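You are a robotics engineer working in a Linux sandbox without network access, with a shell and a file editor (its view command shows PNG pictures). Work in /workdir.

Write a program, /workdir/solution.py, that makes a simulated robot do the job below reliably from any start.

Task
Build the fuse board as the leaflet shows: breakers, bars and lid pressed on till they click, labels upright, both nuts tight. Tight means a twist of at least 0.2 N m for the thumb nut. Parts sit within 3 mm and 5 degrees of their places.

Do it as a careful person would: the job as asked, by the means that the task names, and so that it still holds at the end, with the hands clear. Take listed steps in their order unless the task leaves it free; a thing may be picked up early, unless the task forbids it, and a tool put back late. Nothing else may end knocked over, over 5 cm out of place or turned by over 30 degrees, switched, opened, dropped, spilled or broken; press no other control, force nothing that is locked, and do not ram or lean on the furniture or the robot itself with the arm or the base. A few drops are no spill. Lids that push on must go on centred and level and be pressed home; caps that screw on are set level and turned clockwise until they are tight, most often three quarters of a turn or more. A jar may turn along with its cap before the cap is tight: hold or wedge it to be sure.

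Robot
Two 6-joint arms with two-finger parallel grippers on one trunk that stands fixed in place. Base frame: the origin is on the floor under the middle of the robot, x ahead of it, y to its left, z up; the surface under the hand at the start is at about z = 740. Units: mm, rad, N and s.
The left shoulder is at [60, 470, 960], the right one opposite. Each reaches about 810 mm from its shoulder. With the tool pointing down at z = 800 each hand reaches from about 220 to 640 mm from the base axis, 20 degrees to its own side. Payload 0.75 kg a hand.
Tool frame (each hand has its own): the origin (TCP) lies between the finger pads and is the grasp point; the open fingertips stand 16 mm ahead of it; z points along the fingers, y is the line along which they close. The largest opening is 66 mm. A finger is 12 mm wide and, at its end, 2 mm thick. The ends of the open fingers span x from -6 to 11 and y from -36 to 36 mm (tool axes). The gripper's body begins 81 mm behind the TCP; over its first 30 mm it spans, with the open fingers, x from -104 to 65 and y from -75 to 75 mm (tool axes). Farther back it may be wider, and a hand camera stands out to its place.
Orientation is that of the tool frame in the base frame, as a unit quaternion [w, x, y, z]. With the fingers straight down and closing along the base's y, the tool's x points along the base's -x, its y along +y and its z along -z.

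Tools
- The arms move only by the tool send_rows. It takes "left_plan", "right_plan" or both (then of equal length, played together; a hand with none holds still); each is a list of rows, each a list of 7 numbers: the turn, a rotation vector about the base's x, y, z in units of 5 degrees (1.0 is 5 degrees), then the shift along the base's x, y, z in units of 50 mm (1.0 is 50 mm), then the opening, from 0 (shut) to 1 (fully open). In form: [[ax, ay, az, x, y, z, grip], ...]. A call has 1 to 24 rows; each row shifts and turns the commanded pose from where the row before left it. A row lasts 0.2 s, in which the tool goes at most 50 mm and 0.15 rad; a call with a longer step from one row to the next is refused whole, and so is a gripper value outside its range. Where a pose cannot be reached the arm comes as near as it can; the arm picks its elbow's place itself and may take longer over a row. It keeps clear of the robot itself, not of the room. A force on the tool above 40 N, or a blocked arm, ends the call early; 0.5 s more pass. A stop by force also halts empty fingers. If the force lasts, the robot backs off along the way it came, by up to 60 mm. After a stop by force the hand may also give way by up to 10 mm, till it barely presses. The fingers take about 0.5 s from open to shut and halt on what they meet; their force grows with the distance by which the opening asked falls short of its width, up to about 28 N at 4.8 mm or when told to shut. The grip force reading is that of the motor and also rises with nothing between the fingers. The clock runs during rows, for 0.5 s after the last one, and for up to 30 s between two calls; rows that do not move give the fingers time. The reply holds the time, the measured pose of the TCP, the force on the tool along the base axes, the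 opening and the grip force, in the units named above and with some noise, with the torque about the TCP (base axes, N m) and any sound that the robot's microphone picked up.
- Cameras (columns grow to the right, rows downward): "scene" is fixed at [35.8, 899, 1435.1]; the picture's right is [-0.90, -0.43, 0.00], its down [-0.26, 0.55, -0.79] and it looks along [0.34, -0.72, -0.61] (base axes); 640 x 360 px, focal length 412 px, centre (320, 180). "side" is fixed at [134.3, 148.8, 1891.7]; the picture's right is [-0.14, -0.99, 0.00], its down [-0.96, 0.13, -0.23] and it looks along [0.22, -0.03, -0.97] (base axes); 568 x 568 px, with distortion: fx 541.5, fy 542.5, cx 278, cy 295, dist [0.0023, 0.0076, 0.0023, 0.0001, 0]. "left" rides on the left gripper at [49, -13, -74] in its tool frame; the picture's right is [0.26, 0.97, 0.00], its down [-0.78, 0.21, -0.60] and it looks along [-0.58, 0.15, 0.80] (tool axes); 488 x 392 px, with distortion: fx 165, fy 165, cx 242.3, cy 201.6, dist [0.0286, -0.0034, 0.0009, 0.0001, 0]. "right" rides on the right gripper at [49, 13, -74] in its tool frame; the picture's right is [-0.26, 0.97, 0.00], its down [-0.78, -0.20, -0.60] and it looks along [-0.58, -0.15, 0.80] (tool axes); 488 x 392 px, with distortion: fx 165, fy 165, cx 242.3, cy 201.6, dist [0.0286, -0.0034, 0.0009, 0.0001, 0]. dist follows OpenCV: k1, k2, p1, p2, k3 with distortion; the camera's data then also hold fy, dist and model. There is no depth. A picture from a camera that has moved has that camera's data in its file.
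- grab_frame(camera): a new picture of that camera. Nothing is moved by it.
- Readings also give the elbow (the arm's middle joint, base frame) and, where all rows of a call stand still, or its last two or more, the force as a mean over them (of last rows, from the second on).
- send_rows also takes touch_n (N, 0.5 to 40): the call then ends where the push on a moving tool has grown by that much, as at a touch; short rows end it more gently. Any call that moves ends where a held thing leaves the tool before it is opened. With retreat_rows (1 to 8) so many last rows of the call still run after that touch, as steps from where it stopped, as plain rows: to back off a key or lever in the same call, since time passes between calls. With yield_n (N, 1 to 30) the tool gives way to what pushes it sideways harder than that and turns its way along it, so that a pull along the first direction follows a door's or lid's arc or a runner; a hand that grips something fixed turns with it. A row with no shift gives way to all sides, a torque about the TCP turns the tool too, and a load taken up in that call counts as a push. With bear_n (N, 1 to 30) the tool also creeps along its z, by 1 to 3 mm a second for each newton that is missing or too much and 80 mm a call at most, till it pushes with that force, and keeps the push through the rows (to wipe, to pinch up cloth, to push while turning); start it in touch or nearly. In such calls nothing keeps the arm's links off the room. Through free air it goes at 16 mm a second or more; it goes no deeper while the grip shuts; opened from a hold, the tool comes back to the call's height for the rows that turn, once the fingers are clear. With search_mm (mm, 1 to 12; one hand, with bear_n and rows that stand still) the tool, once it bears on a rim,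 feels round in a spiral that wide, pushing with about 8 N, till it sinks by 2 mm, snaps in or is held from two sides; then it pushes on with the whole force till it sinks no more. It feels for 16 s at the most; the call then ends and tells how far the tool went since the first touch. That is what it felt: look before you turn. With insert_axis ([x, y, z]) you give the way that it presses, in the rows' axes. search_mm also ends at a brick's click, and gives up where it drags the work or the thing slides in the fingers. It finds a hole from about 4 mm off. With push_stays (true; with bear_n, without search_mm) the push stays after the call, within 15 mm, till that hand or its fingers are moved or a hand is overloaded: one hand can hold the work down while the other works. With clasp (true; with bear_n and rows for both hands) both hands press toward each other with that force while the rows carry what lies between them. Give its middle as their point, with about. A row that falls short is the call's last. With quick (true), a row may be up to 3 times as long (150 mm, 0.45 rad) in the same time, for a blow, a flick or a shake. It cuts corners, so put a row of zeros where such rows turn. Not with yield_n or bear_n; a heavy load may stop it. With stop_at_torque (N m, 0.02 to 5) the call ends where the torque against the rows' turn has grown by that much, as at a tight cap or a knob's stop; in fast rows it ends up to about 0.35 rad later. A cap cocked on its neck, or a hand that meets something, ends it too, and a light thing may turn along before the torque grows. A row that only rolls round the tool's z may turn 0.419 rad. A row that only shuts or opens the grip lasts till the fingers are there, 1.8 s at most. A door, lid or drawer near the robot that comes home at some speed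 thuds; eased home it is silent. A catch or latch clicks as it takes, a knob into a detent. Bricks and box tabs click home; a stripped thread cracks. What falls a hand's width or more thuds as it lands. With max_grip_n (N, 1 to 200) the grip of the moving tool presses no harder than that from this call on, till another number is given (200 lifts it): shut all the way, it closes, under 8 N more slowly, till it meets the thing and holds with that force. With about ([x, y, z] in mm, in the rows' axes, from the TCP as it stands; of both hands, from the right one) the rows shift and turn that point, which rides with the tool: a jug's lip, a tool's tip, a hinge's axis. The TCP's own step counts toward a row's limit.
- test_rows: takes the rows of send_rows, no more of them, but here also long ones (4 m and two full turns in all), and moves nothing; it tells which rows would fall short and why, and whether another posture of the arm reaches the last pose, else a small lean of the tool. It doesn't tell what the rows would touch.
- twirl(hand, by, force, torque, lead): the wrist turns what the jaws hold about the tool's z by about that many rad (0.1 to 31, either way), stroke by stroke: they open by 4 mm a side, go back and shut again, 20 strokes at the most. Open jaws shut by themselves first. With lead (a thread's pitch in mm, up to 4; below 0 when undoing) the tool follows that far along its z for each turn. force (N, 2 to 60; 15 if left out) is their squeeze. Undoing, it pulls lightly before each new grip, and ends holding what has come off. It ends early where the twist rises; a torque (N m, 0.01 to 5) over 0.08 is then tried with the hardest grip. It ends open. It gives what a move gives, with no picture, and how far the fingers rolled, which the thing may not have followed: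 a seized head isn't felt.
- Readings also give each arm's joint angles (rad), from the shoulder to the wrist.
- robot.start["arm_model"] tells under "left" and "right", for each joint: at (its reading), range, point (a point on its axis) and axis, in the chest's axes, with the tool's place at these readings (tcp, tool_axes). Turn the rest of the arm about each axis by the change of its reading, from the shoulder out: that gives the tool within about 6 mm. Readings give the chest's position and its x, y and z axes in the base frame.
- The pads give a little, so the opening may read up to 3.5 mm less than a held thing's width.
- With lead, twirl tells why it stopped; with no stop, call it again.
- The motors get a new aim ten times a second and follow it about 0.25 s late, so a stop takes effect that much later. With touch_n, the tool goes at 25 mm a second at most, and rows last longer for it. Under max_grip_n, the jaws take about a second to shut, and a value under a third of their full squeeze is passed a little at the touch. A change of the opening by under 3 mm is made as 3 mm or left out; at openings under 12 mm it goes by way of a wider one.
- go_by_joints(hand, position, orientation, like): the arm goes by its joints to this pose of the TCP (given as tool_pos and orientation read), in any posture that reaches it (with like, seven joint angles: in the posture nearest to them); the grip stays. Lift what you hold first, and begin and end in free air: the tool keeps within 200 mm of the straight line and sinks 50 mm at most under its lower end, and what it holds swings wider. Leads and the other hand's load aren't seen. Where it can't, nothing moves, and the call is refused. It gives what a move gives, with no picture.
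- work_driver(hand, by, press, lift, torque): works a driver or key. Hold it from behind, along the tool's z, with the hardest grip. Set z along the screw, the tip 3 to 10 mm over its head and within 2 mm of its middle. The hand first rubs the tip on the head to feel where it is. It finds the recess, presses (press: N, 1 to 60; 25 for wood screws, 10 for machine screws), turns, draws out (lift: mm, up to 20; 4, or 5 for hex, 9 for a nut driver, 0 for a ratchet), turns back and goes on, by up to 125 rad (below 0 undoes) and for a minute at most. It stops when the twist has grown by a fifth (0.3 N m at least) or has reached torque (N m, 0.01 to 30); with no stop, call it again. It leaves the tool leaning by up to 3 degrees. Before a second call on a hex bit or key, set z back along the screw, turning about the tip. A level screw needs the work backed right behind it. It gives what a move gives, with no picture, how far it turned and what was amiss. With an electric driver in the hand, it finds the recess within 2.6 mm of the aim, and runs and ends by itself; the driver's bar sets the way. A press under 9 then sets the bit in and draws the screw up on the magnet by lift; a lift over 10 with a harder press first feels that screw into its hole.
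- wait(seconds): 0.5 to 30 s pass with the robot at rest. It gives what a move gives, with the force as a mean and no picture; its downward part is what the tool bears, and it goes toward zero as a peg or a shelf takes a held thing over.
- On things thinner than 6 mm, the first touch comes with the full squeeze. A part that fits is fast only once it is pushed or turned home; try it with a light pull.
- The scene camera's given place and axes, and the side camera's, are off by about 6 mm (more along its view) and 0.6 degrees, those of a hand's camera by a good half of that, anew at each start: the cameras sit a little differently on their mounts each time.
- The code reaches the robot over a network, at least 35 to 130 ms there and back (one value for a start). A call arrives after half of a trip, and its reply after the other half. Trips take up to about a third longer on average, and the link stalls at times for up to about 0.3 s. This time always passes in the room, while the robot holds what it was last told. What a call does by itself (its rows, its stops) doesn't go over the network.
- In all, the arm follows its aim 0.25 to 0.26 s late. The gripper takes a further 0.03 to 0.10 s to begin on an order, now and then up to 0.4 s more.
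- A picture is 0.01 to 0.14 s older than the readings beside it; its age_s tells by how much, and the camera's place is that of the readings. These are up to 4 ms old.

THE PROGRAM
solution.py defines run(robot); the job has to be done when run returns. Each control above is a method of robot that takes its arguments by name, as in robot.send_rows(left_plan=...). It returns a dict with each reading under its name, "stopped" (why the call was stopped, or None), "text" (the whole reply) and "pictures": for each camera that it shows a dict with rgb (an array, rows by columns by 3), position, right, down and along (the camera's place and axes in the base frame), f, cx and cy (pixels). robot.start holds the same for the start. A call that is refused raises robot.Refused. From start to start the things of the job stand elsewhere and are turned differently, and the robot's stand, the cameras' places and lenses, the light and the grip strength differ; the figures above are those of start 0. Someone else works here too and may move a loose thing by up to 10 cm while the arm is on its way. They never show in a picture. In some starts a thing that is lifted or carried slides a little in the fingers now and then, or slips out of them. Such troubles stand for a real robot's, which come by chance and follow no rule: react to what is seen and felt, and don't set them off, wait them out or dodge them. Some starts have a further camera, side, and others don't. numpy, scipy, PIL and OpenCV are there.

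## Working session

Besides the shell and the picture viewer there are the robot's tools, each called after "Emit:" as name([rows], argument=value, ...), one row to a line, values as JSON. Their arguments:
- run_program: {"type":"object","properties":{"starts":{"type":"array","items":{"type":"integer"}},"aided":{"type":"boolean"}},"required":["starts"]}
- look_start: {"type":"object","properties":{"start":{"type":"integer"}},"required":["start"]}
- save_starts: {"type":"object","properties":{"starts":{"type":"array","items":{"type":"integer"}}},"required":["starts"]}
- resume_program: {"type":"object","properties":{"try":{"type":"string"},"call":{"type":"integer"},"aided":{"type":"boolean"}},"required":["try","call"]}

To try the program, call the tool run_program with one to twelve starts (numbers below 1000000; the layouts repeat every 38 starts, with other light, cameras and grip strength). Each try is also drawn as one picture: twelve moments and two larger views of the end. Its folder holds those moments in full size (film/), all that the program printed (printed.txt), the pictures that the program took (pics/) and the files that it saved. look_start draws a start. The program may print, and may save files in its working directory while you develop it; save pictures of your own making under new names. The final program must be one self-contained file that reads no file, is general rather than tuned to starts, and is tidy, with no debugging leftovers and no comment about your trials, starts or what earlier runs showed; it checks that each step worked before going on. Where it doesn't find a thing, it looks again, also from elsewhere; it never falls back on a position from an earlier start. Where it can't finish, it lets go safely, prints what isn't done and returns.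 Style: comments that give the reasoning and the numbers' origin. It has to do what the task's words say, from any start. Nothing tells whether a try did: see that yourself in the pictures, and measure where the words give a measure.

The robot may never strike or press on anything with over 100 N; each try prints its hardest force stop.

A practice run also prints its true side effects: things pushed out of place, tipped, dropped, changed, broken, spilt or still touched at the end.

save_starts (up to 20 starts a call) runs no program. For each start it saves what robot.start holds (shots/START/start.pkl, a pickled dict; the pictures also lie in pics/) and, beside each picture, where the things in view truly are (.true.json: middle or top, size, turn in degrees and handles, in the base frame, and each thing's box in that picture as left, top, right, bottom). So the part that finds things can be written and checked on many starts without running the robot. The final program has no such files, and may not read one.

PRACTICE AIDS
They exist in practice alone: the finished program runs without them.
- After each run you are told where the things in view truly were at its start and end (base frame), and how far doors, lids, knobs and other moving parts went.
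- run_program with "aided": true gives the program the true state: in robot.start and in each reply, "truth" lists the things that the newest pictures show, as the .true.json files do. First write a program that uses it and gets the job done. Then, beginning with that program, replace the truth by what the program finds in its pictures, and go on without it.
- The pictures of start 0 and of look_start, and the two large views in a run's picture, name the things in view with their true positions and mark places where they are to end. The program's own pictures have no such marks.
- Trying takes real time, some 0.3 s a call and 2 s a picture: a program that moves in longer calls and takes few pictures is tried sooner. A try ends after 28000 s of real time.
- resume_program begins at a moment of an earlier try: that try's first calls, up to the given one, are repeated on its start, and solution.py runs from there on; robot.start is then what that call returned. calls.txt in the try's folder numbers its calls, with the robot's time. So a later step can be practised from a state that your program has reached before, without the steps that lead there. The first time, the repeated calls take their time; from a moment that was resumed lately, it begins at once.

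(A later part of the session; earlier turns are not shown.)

Emit:
run_program(starts=[0,1,3,5])

```text
start 0: the program ran to its end; ended at 301 s after 161 calls; force stops 1, the hardest at 41 N; side effects: fb grommet1 is still touched; picture: runs/011_start0/film.png
truly, at the start (base frame, mm): cable grommet middle [286.0, 189.0, 756.0], turned 162.0 degrees; cable grommet middle [276.0, 282.0, 746.0], turned 77.0 degrees; cable grommet middle [392.0, -84.0, 759.0], turned -167.0 degrees; spacer sleeve middle [301.0, -84.0, 768.0], turned 64.0 degrees; spacer sleeve middle [285.0, -4.0, 760.0], turned 105.0 degrees; front cover middle [607.0, 478.0, 773.0], turned -8.0 degrees; neutral bar middle [333.0, 30.0, 765.0], turned -90.0 degrees; earth bar middle [367.0, -247.0, 755.0], turned 18.0 degrees; main switch middle [611.0, -299.0, 766.0], turned -118.0 degrees; trip switch middle [281.0, 76.0, 763.0], turned 180.0 degrees; orange breaker middle [578.0, -165.0, 786.0], turned -90.0 degrees; blue breaker middle [468.0, -265.0, 786.0], turned -90.0 degrees; blue breaker middle [578.0, -105.0, 786.0], turned -90.0 degrees; green breaker middle [468.0, -220.0, 786.0], turned -90.0 degrees; green breaker middle [468.0, -175.0, 786.0], turned -90.0 degrees; blanking module middle [460.0, -88.0, 757.0], turned 96.0 degrees
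truly, at the end (base frame, mm): cable grommet middle [444.0, 171.0, 764.0], turned -90.0 degrees; cable grommet middle [445.0, 32.0, 791.0], turned -89.0 degrees; cable grommet middle [443.0, 101.0, 764.0], turned -90.0 degrees; spacer sleeve middle [301.0, -84.0, 768.0], turned 64.0 degrees; spacer sleeve middle [285.0, -4.0, 760.0], turned 105.0 degrees; front cover middle [607.0, 478.0, 773.0], turned -8.0 degrees; neutral bar middle [333.0, 30.0, 765.0], turned -90.0 degrees; earth bar middle [367.0, -247.0, 755.0], turned 18.0 degrees; main switch middle [611.0, -299.0, 766.0], turned -118.0 degrees; trip switch middle [281.0, 76.0, 763.0], turned 180.0 degrees; orange breaker middle [578.0, -165.0, 786.0], turned -90.0 degrees; blue breaker middle [468.0, -265.0, 786.0], turned -90.0 degrees; blue breaker middle [578.0, -105.0, 786.0], turned -90.0 degrees; green breaker middle [468.0, -220.0, 786.0], turned -90.0 degrees; green breaker middle [468.0, -175.0, 786.0], turned -90.0 degrees; blanking module middle [461.0, -88.0, 757.0], turned 96.0 degrees
28 grommet: the fingers missed the grommet
35 grommet: the fingers missed the grommet
43 grommet: the fingers missed the grommet
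50 grommet: the fingers missed the grommet
69 grommet: the left arm was stopped: stopped in row 6 (left hand): the force on the tool passed its limit at 41 N (the readings are from after the stop); the commanded pose is now the measured one
121 grommet: the fingers missed the grommet
161 k_hold
    shown, matched = edges.agreement(part)
                     ~~~~~~~~~~~~~~~^^^^^^
  File "/workdir/src/30_sight.py", line 268, in agreement
    self.weight[mine] @ np.exp(-0.5 * (self.errors()[0][mine] / 0.8) ** 2)])
                                       ~~~~~~~~~~~^^
  File "/workdir/src/30_sight.py", line 256, in errors
    points, T = self.now()[0], self.view.T
                ~~~~~~~~^^
  File "/workdir/src/30_sight.py", line 212, in now
    T = np.array([back @ thing.T for thing in self.cast])[self.who]
                         ^^^^^^^
  File "/workdir/src/30_sight.py", line 13, in T
    return self.local if self.parent is None else self.parent.T @ self.local
                                                  ~~~~~~~~~~~~~~^~~~~~~~~~~~
ValueError: matmul: Input operand 1 does not have enough dimensions (has 0, gufunc core with signature (n?,k),(k,m?)->(n?,m?) requires 1)

161 end t 301 wall 413 wait 364 pics 33

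start 1: the program ran to its end; ended at 1163 s after 670 calls; force stops 2, the hardest at 40 N; side effects: none; picture: runs/011_start1/film.png
truly, at the start (base frame, mm): cable grommet middle [304.0, 300.0, 759.0], turned 26.0 degrees; cable grommet middle [421.0, -84.0, 759.0], turned -93.0 degrees; cable grommet middle [368.0, 38.0, 759.0], turned 36.0 degrees; spacer sleeve middle [650.0, -200.0, 760.0], turned -110.0 degrees; spacer sleeve middle [317.0, -126.0, 768.0], turned 155.0 degrees; front cover middle [530.0, 415.0, 773.0], turned -90.0 degrees; neutral bar middle [379.0, 117.0, 755.0], turned 13.0 degrees; earth bar middle [305.0, -6.0, 755.0], turned -4.0 degrees; main switch middle [643.0, -313.0, 764.0], turned -85.0 degrees; trip switch middle [307.0, -217.0, 766.0], turned -106.0 degrees; orange breaker middle [578.0, -165.0, 786.0], turned -90.0 degrees; blue breaker middle [468.0, -265.0, 786.0], turned -90.0 degrees; blue breaker middle [578.0, -105.0, 786.0], turned -90.0 degrees; green breaker middle [468.0, -220.0, 786.0], turned -90.0 degrees; green breaker middle [468.0, -175.0, 786.0], turned -90.0 degrees; blanking module middle [344.0, -298.0, 757.0], turned -93.0 degrees
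truly, at the end (base frame, mm): cable grommet middle [444.0, 101.0, 764.0], turned -90.0 degrees; cable grommet middle [445.0, 30.0, 764.0], turned -90.0 degrees; cable grommet middle [444.0, 170.0, 764.0], turned -90.0 degrees; spacer sleeve middle [531.0, -22.0, 788.0], turned -140.0 degrees; spacer sleeve middle [529.0, 222.0, 788.0], turned 97.0 degrees; front cover middle [529.0, 100.0, 801.0], turned -90.0 degrees; neutral bar middle [594.0, 149.0, 769.0], turned 90.0 degrees; earth bar middle [594.0, 53.0, 769.0], turned 90.0 degrees; main switch middle [530.0, 173.0, 790.0], turned -90.0 degrees; trip switch middle [530.0, 136.0, 790.0], turned -90.0 degrees; orange breaker middle [530.0, 110.0, 791.0], turned -90.0 degrees; blue breaker middle [530.0, 92.0, 790.0], turned -90.0 degrees; blue breaker middle [530.0, 74.0, 791.0], turned -90.0 degrees; green breaker middle [530.0, 56.0, 791.0], turned -90.0 degrees; green breaker middle [530.0, 38.0, 791.0], turned -90.0 degrees; blanking module middle [529.0, 19.0, 787.0], turned -91.0 degrees
66 grommet: the grommet is not where it was
69 grommet: the grommet is not where it was
171 earth: the left arm was stopped: stopped in row 6 (left hand): the force on the tool passed its limit at 40 N (the readings are from after the stop); the commanded pose is now the measured one
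226 earth: the left arm was stopped: stopped in row 4 (left hand): the force on the tool passed its limit at 40 N (the readings are from after the stop); the commanded pose is now the measured one
567 SKIPPED comb
670 ^^^^^^^^^^^^^^^^^^^^^^^^^^^^^^^^^^^^^^^^^^^^^^^^^^^^^^
  File "/workdir/src/50_motion.py", line 41, in call
    self.note(getattr(self.robot, control)(**arguments))
              ~~~~~~~~~~~~~~~~~~~~~~~~~~~~^^^^^^^^^^^^^
  File "/workdir/dev/h.py", line 16, in call
    t=time.time();r=f(**kw);s.wait_s+=time.time()-t;s.n+=1;s.t=r.get('t',s.t);s.pics+=name=='grab_frame'
                    ~^^^^^^
           ~~~~~~~~~~~~^^
    nap()
    ~~~^^
       ~~~~~~~~~~~~~^^^^^^^^^^^^^^^^^^^^
  File "/workdir/dev/h.py", line 114, in alarm
    def alarm(*a): raise KeyboardInterrupt('watchdog')
                   ^^^^^^^^^^^^^^^^^^^^^^^^^^^^^^^^^^^
KeyboardInterrupt: watchdog

670 end t 1163 wall 1804 wait 1684 pics 132

start 3: the program ran to its end; ended at 1171 s after 676 calls; force stops 4, the hardest at 45 N; side effects: none; picture: runs/011_start3/film.png
truly, at the start (base frame, mm): cable grommet middle [379.0, -4.0, 759.0], turned -125.0 degrees; cable grommet middle [367.0, 223.0, 759.0], turned 108.0 degrees; cable grommet middle [316.0, -45.0, 759.0], turned 3.0 degrees; spacer sleeve middle [380.0, -204.0, 768.0], turned 125.0 degrees; spacer sleeve middle [394.0, -330.0, 748.0], turned 179.0 degrees; front cover middle [530.0, 415.0, 773.0], turned -90.0 degrees; neutral bar middle [283.0, 126.0, 750.0], turned -94.0 degrees; earth bar middle [558.0, -214.0, 755.0], turned 92.0 degrees; main switch middle [611.0, -249.0, 766.0], turned -126.0 degrees; trip switch middle [468.0, -115.0, 786.0], turned -90.0 degrees; orange breaker middle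 [578.0, -165.0, 786.0], turned -90.0 degrees; blue breaker middle [468.0, -265.0, 786.0], turned -90.0 degrees; blue breaker middle [578.0, -105.0, 786.0], turned -90.0 degrees; green breaker middle [468.0, -220.0, 786.0], turned -90.0 degrees; green breaker middle [468.0, -175.0, 786.0], turned -90.0 degrees; blanking module middle [343.0, -294.0, 757.0], turned -131.0 degrees
truly, at the end (base frame, mm): cable grommet middle [445.0, 98.0, 764.0], turned -90.0 degrees; cable grommet middle [444.0, 168.0, 764.0], turned 90.0 degrees; cable grommet middle [445.0, 28.0, 764.0], turned -90.0 degrees; spacer sleeve middle [381.0, -205.0, 768.0], turned 125.0 degrees; spacer sleeve middle [394.0, -330.0, 748.0], turned 179.0 degrees; front cover middle [530.0, 414.0, 773.0], turned -90.0 degrees; neutral bar middle [282.0, 126.0, 750.0], turned -92.0 degrees; earth bar middle [339.0, 7.0, 765.0], turned -21.0 degrees; main switch middle [530.0, 172.0, 791.0], turned -90.0 degrees; trip switch middle [530.0, 134.0, 791.0], turned -90.0 degrees; orange breaker middle [530.0, 102.0, 790.0], turned -88.0 degrees; blue breaker middle [530.0, 73.0, 791.0], turned -90.0 degrees; blue breaker middle [579.0, -106.0, 786.0], turned -90.0 degrees; green breaker middle [530.0, 50.0, 790.0], turned -90.0 degrees; green breaker middle [469.0, -176.0, 786.0], turned -90.0 degrees; blanking module middle [344.0, -296.0, 757.0], turned -131.0 degrees
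98 grommet: the left arm was stopped: stopped in row 6 (left hand): the force on the tool passed its limit at 45 N (the readings are from after the stop); the commanded pose is now the measured one
216 neutral: the fingers missed the neutral
223 neutral: the fingers missed the neutral
230 neutral: the fingers missed the neutral
237 neutral: the fingers missed the neutral
244 neutral: the fingers missed the neutral
251 neutral: the fingers missed the neutral
251 SKIPPED neutral
284 earth: the left arm was stopped: stopped in row 8 (left hand): the force on the tool passed its limit at 40 N (the readings are from after the stop); the commanded pose is now the measured one
328 earth: the earth is not to be seen at its seat
354 earth: the left arm can not reach there
374 SKIPPED earth
416 main: the fingers missed the main
442 trip: the left arm was stopped: stopped in row 6 (left hand): the force on the tool passed its limit at 40 N (the readings are from after the stop); the commanded pose is now the measured one
485 orange: something is under the orange
533 blue: something is under the blue
574 blue: the left arm was stopped: stopped in row 10 (left hand): the held thing left the tool; the commanded pose is now the measured one
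578 blue: the blue is not where it was
592 blue: the fingers missed the blue
599 blue: the fingers missed the blue
612 SKIPPED blue
675                              ~~~^^^
  File "/workdir/src/50_motion.py", line 175, in look
    picture = self.robot.grab_frame(camera=self.name)['pictures'][self.name]
              ~~~~~~~~~~~~~~~~~~~~~^^^^^^^^^^^^^^^^^^
  File "/workdir/dev/h.py", line 16, in call
    t=time.time();r=f(**kw);s.wait_s+=time.time()-t;s.n+=1;s.t=r.get('t',s.t);s.pics+=name=='grab_frame'
                    ~^^^^^^
           ~~~~~~~~~~~~^^
    nap()
    ~~~^^
       ~~~~~~~~~~~~~^^^^^^^^^^^^^^^^^^^^
  File "/workdir/dev/h.py", line 114, in alarm
    def alarm(*a): raise KeyboardInterrupt('watchdog')
                   ^^^^^^^^^^^^^^^^^^^^^^^^^^^^^^^^^^^
KeyboardInterrupt: watchdog

675 end t 1171 wall 1800 wait 1677 pics 128

start 5: the program ran to its end; ended at 1165 s after 633 calls; force stops 1, the hardest at 40 N; side effects: none; picture: runs/011_start5/film.png
truly, at the start (base frame, mm): cable grommet middle [317.0, 239.0, 759.0], turned -11.0 degrees; cable grommet middle [314.0, 296.0, 759.0], turned 82.0 degrees; cable grommet middle [408.0, -34.0, 759.0], turned -52.0 degrees; spacer sleeve middle [305.0, -327.0, 748.0], turned 2.0 degrees; spacer sleeve middle [329.0, -62.0, 768.0], turned -116.0 degrees; front cover middle [502.0, 442.0, 773.0], turned 87.0 degrees; neutral bar middle [320.0, -138.0, 755.0], turned -39.0 degrees; earth bar middle [291.0, -21.0, 753.0], turned -11.0 degrees; main switch middle [602.0, -277.0, 766.0], turned 5.0 degrees; trip switch middle [468.0, -115.0, 786.0], turned -90.0 degrees; orange breaker middle [578.0, -165.0, 786.0], turned -90.0 degrees; blue breaker middle [468.0, -265.0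, 786.0], turned -90.0 degrees; blue breaker middle [578.0, -105.0, 786.0], turned -90.0 degrees; green breaker middle [468.0, -220.0, 786.0], turned -90.0 degrees; green breaker middle [468.0, -175.0, 786.0], turned -90.0 degrees; blanking module middle [366.0, -317.0, 755.0], turned -90.0 degrees
truly, at the end (base frame, mm): cable grommet middle [443.0, 171.0, 764.0], turned 91.0 degrees; cable grommet middle [443.0, 101.0, 764.0], turned -90.0 degrees; spacer sleeve middle [530.0, -21.0, 788.0], turned -5.0 degrees; spacer sleeve middle [528.0, 224.0, 788.0], turned -118.0 degrees; front cover middle [529.0, 101.0, 801.0], turned -90.0 degrees; neutral bar middle [593.0, 149.0, 769.0], turned 90.0 degrees; earth bar middle [593.0, 53.0, 769.0], turned 90.0 degrees; main switch middle [529.0, 173.0, 790.0], turned -90.0 degrees; trip switch middle [529.0, 136.0, 790.0], turned -90.0 degrees; orange breaker middle [529.0, 110.0, 790.0], turned -90.0 degrees; blue breaker middle [529.0, 93.0, 791.0], turned -90.0 degrees; blue breaker middle [529.0, 75.0, 791.0], turned -90.0 degrees; green breaker middle [529.0, 57.0, 791.0], turned -90.0 degrees; green breaker middle [529.0, 39.0, 791.0], turned -90.0 degrees; blanking module middle [529.0, 21.0, 787.0], turned -91.0 degrees; comb busbar middle [390.0, 111.0, 760.0], turned -90.0 degrees
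170 earth: the left arm was stopped: stopped in row 4 (left hand): the force on the tool passed its limit at 40 N (the readings are from after the stop); the commanded pose is now the measured one
443 comb: the fingers missed the nut
446 comb: the nut is not where it was
497 SKIPPED comb
633 ^^^^^^^^^^^^^^^^^^^^^^^^^^^^^^^^^^^^^^^^^^^^^^^^^^^^^^
  File "/workdir/src/50_motion.py", line 41, in call
    self.note(getattr(self.robot, control)(**arguments))
              ~~~~~~~~~~~~~~~~~~~~~~~~~~~~^^^^^^^^^^^^^
  File "/workdir/dev/h.py", line 16, in call
    t=time.time();r=f(**kw);s.wait_s+=time.time()-t;s.n+=1;s.t=r.get('t',s.t);s.pics+=name=='grab_frame'
                    ~^^^^^^
           ~~~~~~~~~~~~^^
    nap()
    ~~~^^
       ~~~~~~~~~~~~~^^^^^^^^^^^^^^^^^^^^
  File "/workdir/dev/h.py", line 114, in alarm
    def alarm(*a): raise KeyboardInterrupt('watchdog')
                   ^^^^^^^^^^^^^^^^^^^^^^^^^^^^^^^^^^^
KeyboardInterrupt: watchdog

633 end t 1165 wall 1810 wait 1695 pics 116
```

```bash
cd /workdir; cut -c1-210 runs/011_start1/out.txt | head -230
```

```text
  20   seek
  23    look r fixed 0.69 hand [-0.8 -0.3 -0.3]  
  23     take sleeve False [-10.  218.7   8. ] 4/17 gain 587/292 [0. 0. 0.][0. 0. 0.]
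  23     take sleeve False [ 18.  215.6   8. ] 0/24 gain 569/305 [0. 0. 0.][0. 0. 0.]
  23     take sleeve False [ -3.7 217.8   8. ] 4/24 gain 680/352 [0. 0. 0.][0. 0. 0.]
  23     take sleeve False [ -1.1 218.1   8. ] 4/24 gain 671/368 [0. 0. 0.][0. 0. 0.]
  23     take sleeve False [ -1.1 218.6   8. ] 1/30 gain 646/385 [0. 0. 0.][0. 0. 0.]
  23     take sleeve False [ 18.5 216.4   8. ] 0/27 gain 554/313 [0. 0. 0.][0. 0. 0.]
  25    look r fixed 0.72 hand [ 1.3 -1.8  0.1]  
  25     take sleeve True [ 118.9 -300.    11.9] 67/75 gain 679/386 [ 0.7 -0.1 -0.1][ 0.2 -0.2  0.7]
  25 base [-535.5  -94.6 -747.3] grommet [-109, -184, 11] t0 | grommet [-224, 200, 13] t2 | grommet [-161, -61, 12] t0 | neutral [-151, 18, 7] t90 | earth [-224, -106, 8] t89 | main [112, -413, 14] t77 | trip [
  25 == grommet t 54 wall 89 wait 55 pics 10
  25  pick grommet left cost 9 at [-161.4  -61.4   11.6] tilt 0 w 13 pad [ 0.   0.  13.5] lean 0 > 0 to [-84.7  70.1   7.1] True
  28    look l fixed 0.68 hand [-2.9 -0.9  0.1] grommet 63/81 moved [ 0.   0.  -0.4][-0.7 -1.3 -0.8] 
  28     take grommet True [-161.4  -61.4   11.2] 64/82 gain 520/283 [-0. -0. -0.][0. 0. 0.]
  29     line err [-1.   1.4 -3.1] 
  30     line err [ 1.  -0.1  3.4] 
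  31     line err [ 1.2 -0.8  0.3] 
  32     holds 11.8 32.6
  35    look l fixed 0.66 hand [ 0.7  1.3 -0.7] grommet 53/66 moved [ 0.7  0.5 -0.8][ 0.9  1.2 -0. ]  part [ 0.9 -0.1 46.6][0.9 1.3 0.3]
  36     line err [ 1.1 -0.   1.2]  part [ 1.1 -0.  32.2][-0.  -0.2 -0.4]
  37    look l fixed 0.64 hand [-1.  -0.5  0.4] grommet 51/66 moved [-1.  -0.5  0.4][-0.   0.2 -0. ]  part [ 0.1 -0.6 32.6][-0.1  0.  -0.4]
  38     line err [ 0.1  0.8 -0. ]  part [ 0.1  0.9 27. ][ 0.1 -0.1  0. ]
  39     line err [-0.3  0.5  0.7]  part [-0.3  0.5 14.6][-0.2 -0.2 -0.1]
  40     line err [-0.3 -0.8  1.2]  part [-0.2 -0.8  0.2][-0.1 -0.1 -0.2]
  43     line err [-0.4  0.3 -3.5] 
  43   inserted False
  44    look l fixed 0.64 hand [-0.2 -0.7  0.6] grommet 55/73 moved [-0.6  0.2 -0.2][1.1 0.8 0. ] 
  44   lies_in True [-0.8 -0.6 -0. ][ 0.9  0.7 -0.1]
  44 == grommet t 86 wall 133 wait 98 pics 14
  44  pick grommet left cost 10 at [-224.4  199.8   13.3] tilt 2 w 13 pad [ 0.   0.  13.5] lean 2 > 0 to [-84.9   0.1   7.1] True
  46    look l fixed 0.64 hand [ 0.4 -0.5  0.5] grommet 67/80 moved [-2.1 -0.3 -2.7][ 0.7  1.4 -0.8] 
  46     take grommet True [-226.5  199.4   10.4] 60/72 gain 613/282 [-0.  -0.1 -0.2][ 0.1 -0.1 -0. ]
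  47     line err [-0.2 -0.1  0.4] 
  48     line err [-1.3  1.7  1.4] 
  49     line err [-0.8 -0.3 -0.1] 
  50     holds 11.8 33.0
  54    look l fixed 0.55 hand [-2.5 -0.2 -1.1] grommet 52/66 moved [-2.7 -1.8 -0.5][ 0.6  0.5 -0.5]  part [-3.  -3.2 45.4][ 0.4  0.4 -0.4]
  55     line err [-0.8  0.5 -0.8]  part [-0.8  0.5 30.2][0.  0.4 0.1]
  56    look l fixed 0.50 hand [-0.3  0.4  0.6] grommet 50/66 moved [-0.2  0.4  0.8][-0.2 -0.3  0.1]  part [-1.  1. 31.][-0.2  0.1  0.2]
  57     line err [-0.  -0.4 -0.6]  part [-0.1 -0.4 26.4][-0.3  0.1  0. ]
  58     line err [-0.1  0.2  0.7]  part [-0.   0.2 14.7][-0.  -0.5  0.2]
  59     line err [0.1 0.5 0.5]  part [ 0.1  0.5 -0.5][-0.1 -0.   0.1]
  62     line err [-0.5  0.6 -4.8] 
  62   inserted False
  63    look l fixed 0.56 hand [-0.6  0.2  0.3] grommet 56/75 moved [-1.1  0.3  0.3][-0.4 -0.4 -0.7] 
  63   lies_in True [-1.   0.8 -0.2][-0.5 -0.5 -0.6]
  63 == grommet t 118 wall 178 wait 142 pics 18
  63  pick grommet right cost 12 at [-108.8 -184.    11.5] tilt 1 w 13 pad [ 0.   0.  13.5] lean 22 > 23 to [-85.1 -69.9   7.2] True
  66    look r fixed 0.65 hand [ 0.  -0.6  0.5] grommet 0/65 moved [-0.  0.  0.][-0. -0.  0.] 
  66     take grommet False [-158.1 -180.     6.3] 11/49 gain 488/309 [0. 0. 0.][0. 0. 0.]
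  66     take grommet True [-153.9 -179.7   11.2] 47/49 gain 589/273 [-1.6 -1.3 -0. ][ 0.  -0.   5.8]
  66 !! grommet: the grommet is not where it was
  66   recover
  66  pick grommet left cost 12 at [-153.9 -179.7   11.2] tilt 0 w 13 pad [ 0.   0.  13.5] lean 22 > 22 to [-85.1 -69.9   7.1] True
  69    look l fixed 0.67 hand [-3.   0.8 -0.1] grommet 23/55 moved [-4.   1.6 -2.7][-1.6 -3.1  2.7] 
  69     take grommet True [-170.1 -178.2   11.2] 54/67 gain 561/277 [-0.6 -1.2 -0. ][ 0.1 -0.1  5.2]
  69 !! grommet: the grommet is not where it was
  69   recover
  69  pick grommet left cost 12 at [-170.1 -178.2   11.2] tilt 0 w 13 pad [ 0.   0.  13.5] lean 22 > 22 to [-85.1 -69.9   7.1] True
  71    look l fixed 0.66 hand [-0.7 -0.4  0.6] grommet 50/68 moved [0.1 0.1 0.1][ 0.6 -1.1 -0.4] 
  71     take grommet True [-170.  -178.    11.3] 51/68 gain 406/249 [-0.  0.  0.][ 0. -0. -0.]
  72     line err [ 0.9  1.1 -0.7] 
  73     line err [-0.9 -1.2  0.2] 
  74     holds 11.8 33.2
  76    look l fixed 0.67 hand [-1.3 -0.4 -0.1] grommet 39/45 moved [-1.5 -1.4 -0.6][ 0.6  0.1 -0.5]  part [-2.2 -1.4 45.5][ 0.5 -0.2 -0.3]
  77     line err [ 1.2  1.1 -0.5]  part [ 1.1  1.1 30.5][0.2 0.3 0. ]
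  78    look l fixed 0.65 hand [-0.9  0.4 -0.3] grommet 37/44 moved [-1.   0.5 -0.3][ 0.2 -0.2  0.2]  part [ 0.1  1.6 30.2][0.4 0.2 0.2]
  79     line err [ 0.1  0.8 -1.4]  part [ 0.   0.8 25.6][0.  0.2 0.1]
  80     line err [ 0.6 -1.4  5.2]  part [ 0.7 -1.4 19.2][-0.4 -0.5 -0.1]
  81     line err [ 1.8 -3.1 19.9]  part [ 1.9 -3.4 19. ][-1.1 -0.6 -0.2]
  82     press 5 F [1.8, -1.8, 10.0] z 47.3  part [ 1.8 -3.1 19.1][-0.9 -0.2  0.3]
  83     line err [-1.2  3.4 -9.6]  part [-1.3  3.6 21.3][ 0.8  0.3 -0.1]
  84    look l fixed 0.57 hand [-0.8 -0.2  1.1] grommet 40/46 moved [-0.7 -0.2  1.1][-0.3 -0.3 -0.2]  part [-2.   3.3 22.4][ 0.6 -0.  -0.4]
  85     line err [ 1.  -1.4  2.4]  part [ 1.  -1.4 29.4][-0.1  0.1 -0. ]
  86     line err [-0.2  0.3 -0.7]  part [-0.2  0.2 13.3][-0.2 -0.1  0.2]
  87     line err [ 0.9 -0.5  0.8]  part [ 0.9 -0.5 -0.2][ 0.1  0.  -0. ]
  90     line err [-1.2  0.9 -8. ] 
  90   inserted False
  91    look l fixed 0.64 hand [-1.1  0.1  0.2] grommet 42/57 moved [-1.5  0.1  0.2][ 1.  -1.6  0.4] 
  91   lies_in True [-0.5 -0.2 -0. ][ 1.1 -1.7  0.2]
  91 == neutral t 162 wall 244 wait 206 pics 25
  91  pick neutral left cost 21 at [-150.7   17.2    7.8] tilt 89 w 56 pad [ 0.  0. 19.] lean 8 > 8 to [-172.5  180.7    6.7] False
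  93    look l fixed 0.61 hand [0.1 0.5 0.9] neutral 110/147 moved [0.1 0.2 0.2][-3.1 -0.3  0.2] 
  93     take neutral True [-150.6   17.3    7.9] 109/147 gain 2990/1201 [-0.  0. -0.][ 0.  -0.  -0.1]
  94     line err [-0.3  0.7 -1.4] 
  95     line err [0.1 0.8 0.3] 
  96     holds 54.7 33.3
  96   put
  98    look l fixed 0.59 hand [-1.2  0.2  0.3] neutral 95/134 moved [-1.6 -0.4 -0.5][-2.8 -3.1 -1.4] 
  99     line err [-0.3  0.5  4.1] 
 102     line err [ 0.1 -0.2  0.3] 
 102  pick neutral left cost 13 at [-182.5  167.8    6.7] tilt 90 w 56 pad [-2.5  0.  19. ] lean 52 > 37 to [63.9 47.9  7.2] True
 105    look l fixed 0.63 hand [-0.   0.9  0.8] neutral 102/148 moved [-0.5  0.   1.2][-5.8  2.4  0.4] 
 105     take neutral True [-182.9  167.8    7.9] 102/148 gain 2626/1159 [ 0.1  0.  -0. ][-0.1  0.1  0. ]
 106     line err [-0.8  1.2 -1. ] 
 107     line err [1.1 0.7 1.3] 
 108     holds 55.0 32.7
 111    look l fixed 0.54 hand [-1.2 -1.  -2.1] neutral 76/132 moved [-0.4 -1.1 -2.6][-0.6  5.6 -0.7]  part [-1.2 -1.1 27.5][-0.4  6.1 -0.9]
 112     line err [ 0.4 -0.3 -3.3]  part [ 0.3 -0.3 13.4][-0.1  0.5 -0.1]
 113    look l fixed 0.47 hand [0.1 0.2 1.5] neutral 58/91 moved [0.1 0.2 1.3][ 0.2 -1.2  0.4]  part [ 0.4 -0.1 14.7][ 0.1 -0.6  0.4]
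 114     line err [ 0.2 -0.4 -1.8]  part [ 0.2 -0.5 11. ][-0.  -0.  -0.1]
 115     line err [2.8 0.3 3.2]  part [2.8 0.3 3.1][-0.5 -0.4  0.3]
 116     press 12 F [5.1, -2.5, 6.6] z 31.6  part [2.3 1.7 0.1][-0.5 -0.   0.5]
 117     press 20 F [0.5, 1.9, 16.4] z 30.7  part [ 1.8  1.  -0.7][-0.3 -0.1  0.2]
 118     press 27 F [2.4, -0.7, 22.1] z 29.9  part [ 1.7  1.6 -1.5][-0.  -0.2  0.1]
 119     press 34 F [7.7, -6.7, 26.7] z 30.0  part [ 1.9  1.  -1.5][-0.3 -0.3  0.1]
 120     line err [ 0.2  1.4 -9.8]  part [0.1 1.4 6.9][-0.1  0.4  0.1]
 121    look l fixed 0.46 hand [ 1.3 -0.9 -5.5] neutral 60/96 moved [ 0.6 -0.9 -5.7][ 0.2 -0.8 -0.9]  part [0.7 0.5 1.1][ 0.1 -0.4 -0.8]
 122     line err [-2.5 -1.  -4.9]  part [-2.7 -1.   7.8][ 0.6  0.7 -0.5]
 123     line err [ 0.7 -0.5  1.3]  part [ 0.7 -0.5  1. ][-0.1  0.  -0.3]
 124     press 12 F [0.1, 1.9, 6.6] z 28.6  part [ 0.4 -0.2 -3.3][-0.   0.2 -0.2]
 125     press 20 F [5.8, -4.2, 13.2] z 24.3  part [ 0.8  0.7 -7.5][ 0.1 -0.2 -0.2]
 126     press 27 F [4.5, -3.8, 20.2] z 24.0  part [ 1.1  0.8 -7.8][ 0.2 -0.3 -0.2]
 127     press 34 F [8.9, -9.5, 26.9] z 24.1  part [ 1.4  0.3 -7.7][-0.  -0.4 -0.2]
 130     line err [-1.2  0.9 -5.7] 
 130   inserted False
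 131    look l fixed 0.55 hand [-2.3  0.6  6.7] neutral 14/112 moved [-1.7 -0.5  1.8][ 0.2 -0.9  1.3] 
 131     take neutral False [63.5 47.1 15.8] 11/166 gain 787/927 [0. 0. 0.][0. 0. 0.]
 131     take neutral True [64.3 47.8 20.7] 74/112 gain 1777/1109 [ 0.4 -0.1 -0.1][-0.1  0.  -0. ]
 131   lies_in True [ 0.4 -0.1 -0.2][-0.1  0.  -0. ]
 131   thumb
 133    look l fixed 0.55 hand [-0.8 -0.6  1.2] neutral 29/69 moved [ 0.3 -0.1  0.1][-0.1 -0.2 -2.1] 
 134     line err [ 1.7 -1.2  3.5] 
 135     press 12 F [9.8, -4.1, 13.5] z 53.6 
 136    >> ['heard: snap']
 136     press 20 F [20.0, -10.3, 16.6] z 52.5 
 138     line err [-0.2  0.1 -7.3] 
 139    look l fixed 0.54 hand [-1.  -0.4  0.2] neutral 42/80 moved [0.5 0.6 5.2][-2.2 -2.1  0.6] 
 139     take neutral True [65.9 49.7 33.2] 66/94 gain 22/350 [0.8 1.4 7.1][-0.5 -1.5  1.3]
 139   lies_in False [ 2.1  1.7 12.3][-2.8 -3.9 -0.2]
 139 == earth t 243 wall 388 wait 340 pics 34
 139  pick earth left cost 22 at [-225.3 -105.7    7.6] tilt 89 w 56 pad [ 0.  0. 19.] lean 9 > 8 to [-175.7  -71.     6.7] False
 141    look l fixed 0.64 hand [-0.5  0.6  1.5] earth 115/160 moved [ 0.3 -0.1 -0.6][0.5 0.5 0.3] 
 141     take earth True [-225.  -105.8    6.8] 115/161 gain 2934/1191 [ 0.   0.1 -0.1][0.4 0.2 0.1]
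 142     line err [ 0.1 -0.4  1.3] 
 143     line err [ 0.1  0.9 -0.1] 
 144     holds 55.0 33.6
 144   put
 147    look l fixed 0.56 hand [-0.9  0.8  0.7] earth 51/132 moved [-1.1  1.5  0.6][ 0.5 -1.2 -0.1] 
 148     line err [ 0.4 -0.6  1.9] 
 151     line err [-0.7  0.9 -4.3] 
 151  pick earth left cost 14 at [-168.9  -56.3    6.7] tilt 90 w 56 pad [-2.5  0.  19. ] lean 45 > 45 to [ 63.6 -48.    7.1] True
 153    look l fixed 0.61 hand [ 0.1 -0.2  0.6] earth 109/157 moved [-0.1 -0.1  0.4][ 0.9  0.  -0.3] 
 153     take earth True [-169.   -56.4    7.1] 108/156 gain 2439/1258 [-0. -0. -0.][-0.  -0.   0.1]
 154     line err [ 0.2  1.3 -0.8] 
 155     line err [-0.7 -0.4  1. ] 
 156     holds 54.7 33.1
 159    look l fixed 0.37 hand [-1.7 -1.  -0.6] earth 84/127 moved [-1.5 -0.9  0.2][ 0.4  1.3 -0.2]  part [-3.5 -0.8 33.4][ 0.5  1.7 -0.4]
 160     line err [-0.1  0.  -1.7]  part [-0.1 -0.  15. ][ 0.1  0.2 -0.2]
 161    look l fixed 0.36 hand [-0.4 -0.2  1. ] earth 60/125 moved [-0.8 -0.   1.9][0.5 0.4 0.1]  part [-0.9 -0.1 17. ][ 0.6  0.6 -0.1]
 162     line err [-0.   0.1 -0.6]  part [-0.   0.  12.2][ 0.1  0.  -0.1]
 163     line err [ 3.  -1.9 11.9]  part [ 3.  -2.  11.9][ 0.2 -0.8 -0.4]
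 164     line err [-1.2  1.5 -6.7]  part [-1.3  1.5 10. ][0.3 0.5 0.2]
 165    look l fixed 0.47 hand [-1.3  0.4  0.7] earth 65/104 moved [-1.6  0.7  1.1][0.6 1.1 0.1]  part [-2.9  2.2 11.1][0.9 1.5 0.4]
 166     line err [0.5 0.1 1.5]  part [ 0.5  0.1 14.3][ 0.  -0.1 -0. ]
 167     line err [ 1.2 -4.5 16. ]  part [ 1.2 -4.8 16. ][ 0.1 -0.9 -1.4]
 168     line err [-1.   1.8 -3.4]  part [-1.   1.8 13.4][-0.1  0.3  0.4]
 169    look l fixed 0.47 hand [-0.5  0.6  0.6] earth 68/114 moved [-1.3  0.7  0.7][1.6 3.8 0.7]  part [-2.2  2.5 14. ][1.6 4.1 1.1]
 170     line err [-0.9 -3.5 12.2]  part [-0.9 -3.8 25.1][ 1.2 -0.6 -1.5]
 171    >> ['stops so far: 1, the hardest at 40 N', 'stopped in row 6 (left hand): the force on the tool passed its limit at 40 N (the readings are from after the ']
 171 !! earth: the left arm was stopped: stopped in row 6 (left hand): the force on the tool passed its limit at 40 N (the readings are from after the stop); the commanded pose is now the measured one
 171   recover
 172    >> ['stops so far: 1, the hardest at 40 N']
 172   put
 173    >> ['stops so far: 1, the hardest at 40 N']
 173     line err [ 3.4 -2.6  3.7] 
 174    >> ['stops so far: 1, the hardest at 40 N']
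 175    >> ['stops so far: 1, the hardest at 40 N']
 176    look l fixed 0.69 hand [ 0.5 -1.1 -1.1] earth 98/128 moved [ 1.2 -0.7 -0.6][ 2.5 -4.5 -0.1] 
 177    >> ['stops so far: 1, the hardest at 40 N']
 177     line err [ 1.1 -0.2  4.6] 
 178    >> ['stops so far: 1, the hardest at 40 N']
 179    >> ['stops so far: 1, the hardest at 40 N']
 180    >> ['stops so far: 1, the hardest at 40 N']
 180     line err [0.1 0.  1.8] 
 180  pick earth left cost 11 at [-140.7  154.6   16.7] tilt 0 w 56 pad [ 0.  0. 19.] lean 37 > 37 to [ 63.6 -48.    7. ] True
 181    >> ['stops so far: 1, the hardest at 40 N']
 182    look l fixed 0.71 hand [-0.6 -0.2  1. ] earth 88/158 moved [ 0.6 -1.4 -2.5][ 1.6 -1.5 -0.6] 
 182     take earth True [-140.1  153.2   14.2] 85/153 gain 180/436 [ 0. -0.  0.][ 0.  -0.1 -0. ]
 183    >> ['stops so far: 1, the hardest at 40 N']
 183     line err [-0.3  0.   0.5] 
 184    >> ['stops so far: 1, the hardest at 40 N']
 184     line err [ 0.1 -2.1  1.8] 
 185    >> ['stops so far: 1, the hardest at 40 N']
 185     line err [-0.3 -0.3 -0.3] 
 186    >> ['stops so far: 1, the hardest at 40 N']
 186     holds 54.7 32.9
 187    >> ['stops so far: 1, the hardest at 40 N']
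 188    look l fixed 0.60 hand [-1.   0.1 -0.8] earth 66/112 moved [-0.8 -0.9 -0.9][2.6 9.8 0.5]  part [ 0.2 -0.9 29.6][2.9 9.6 0.5]
 189    >> ['stops so far: 1, the hardest at 40 N']
 189     line err [-0.4 -1.7 -1. ]  part [-0.4 -1.8 15.7][ 0.1  0.2 -0.3]
 190    look l fixed 0.54 hand [-0.8  0.1 -0.2] earth 41/120 moved [-1.3  1.8  1.8][-1.9 -2.  -0.8]  part [-1.7 -0.  17.6][-1.9 -1.8 -1. ]
 191    >> ['stops so far: 1, the hardest at 40 N']
 191     line err [-0.7 -1.2 -0.4]  part [-0.7 -1.3 12.4][-0.3  0.  -0.3]
 192    >> ['stops so far: 1, the hardest at 40 N']
 192     line err [ 2.4 -2.7  9.1]  part [ 2.4 -2.7  9. ][-0.1 -0.6 -0.4]
 193    >> ['stops so far: 1, the hardest at 40 N']
 193     press 12 F [13.7, -13.4, 11.4] z 34.4  part [2.3 1.2 9.3][-0.9 -0.5  0.6]
 194    >> ['stops so far: 1, the hardest at 40 N']
 194     press 20 F [-1.0, 1.2, 17.4] z 33.5  part [0.9 1.1 8.4][ 0.1 -0.4 -0.1]
 195    >> ['stops so far: 1, the hardest at 40 N']
 195     press 27 F [4.8, -2.7, 24.7] z 33.7  part [-0.   0.3  8.6][ 0.3 -0.3 -0.2]
 196    >> ['stops so far: 1, the hardest at 40 N']
 196     press 34 F [7.6, -6.3, 26.6] z 33.4  part [0.2 1.4 8.3][ 0.2 -0.1 -0.1]
 197    >> ['stops so far: 1, the hardest at 40 N']
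 197     line err [-3.2  1.1 -9.3]  part [-3.2  1.1  7.5][ 0.6  0.5 -0.1]
 198    look l fixed 0.48 hand [-0.2  0.5  1.3] earth 53/133 moved [-0.2  0.4  2.4][-1.2 -2.6 -0.1]  part [-3.4  1.5  9.9][-0.5 -2.1 -0.2]
 199    >> ['stops so far: 1, the hardest at 40 N']
 199     line err [-1.3  0.3 -2.5]  part [-1.3  0.3 10.3][-0.  -0.1  0.2]
 200    >> ['stops so far: 1, the hardest at 40 N']
 200     line err [ 4.5 -0.1 10.8]  part [ 4.6 -0.1 10.7][-0.4 -1.   0.2]
 201    >> ['stops so far: 1, the hardest at 40 N']
 201     line err [-2.5  1.3 -7.1]  part [-2.5  1.3  9.6][ 0.3  0.4 -0.2]
 202    look l fixed 0.54 hand [-0.3 -0.2 -0.3] earth 64/134 moved [-0.1 -0.2 -0. ][ 0.5 -0.4  0.1]  part [-2.6  1.1  9.6][ 0.9 -0.  -0.1]
 203    >> ['stops so far: 1, the hardest at 40 N']
 203     line err [ 0.5  0.7 -1. ]  part [ 0.5  0.6 11.8][-0.1  0.2 -0. ]
 204    >> ['stops so far: 1, the hardest at 40 N']
 204     line err [ 4.  -3.  11.9]  part [ 4.1 -3.1 11.8][-0.7 -1.   0. ]
 205    >> ['stops so far: 1, the hardest at 40 N']
 205     line err [-1.4 -1.1 -5.6]  part [-2.3 -0.9 11.2][-0.   0.1  0. ]
 206    look l fixed 0.51 hand [-0.4  0.3  1.3] earth 56/136 moved [-0.5  0.3  1.2][-0.8  0.4 -0.1]  part [-2.8 -0.6 12.5][-0.8  0.5 -0.1]
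 207    >> ['stops so far: 1, the hardest at 40 N']
 207     line err [-0.5  1.3 -2.9]  part [-1.5  1.5  9.8][ 0.1  0.3 -0.1]
 208    >> ['stops so far: 1, the hardest at 40 N']
 208     line err [ 0.4 -1.3  9. ]  part [-0.5 -1.   8.9][ 0.1 -0.7 -0.2]
 209    >> ['stops so far: 1, the hardest at 40 N']
 209     press 12 F [-4.2, 5.7, 13.3] z 29.0  part [-0.5  0.3  4.9][-0.   0.1  0. ]
 210    >> ['stops so far: 1, the hardest at 40 N']
 210     press 20 F [1.3, -2.7, 19.0] z 27.7  part [-0.8  0.6  3.5][0.  0.1 0. ]
```

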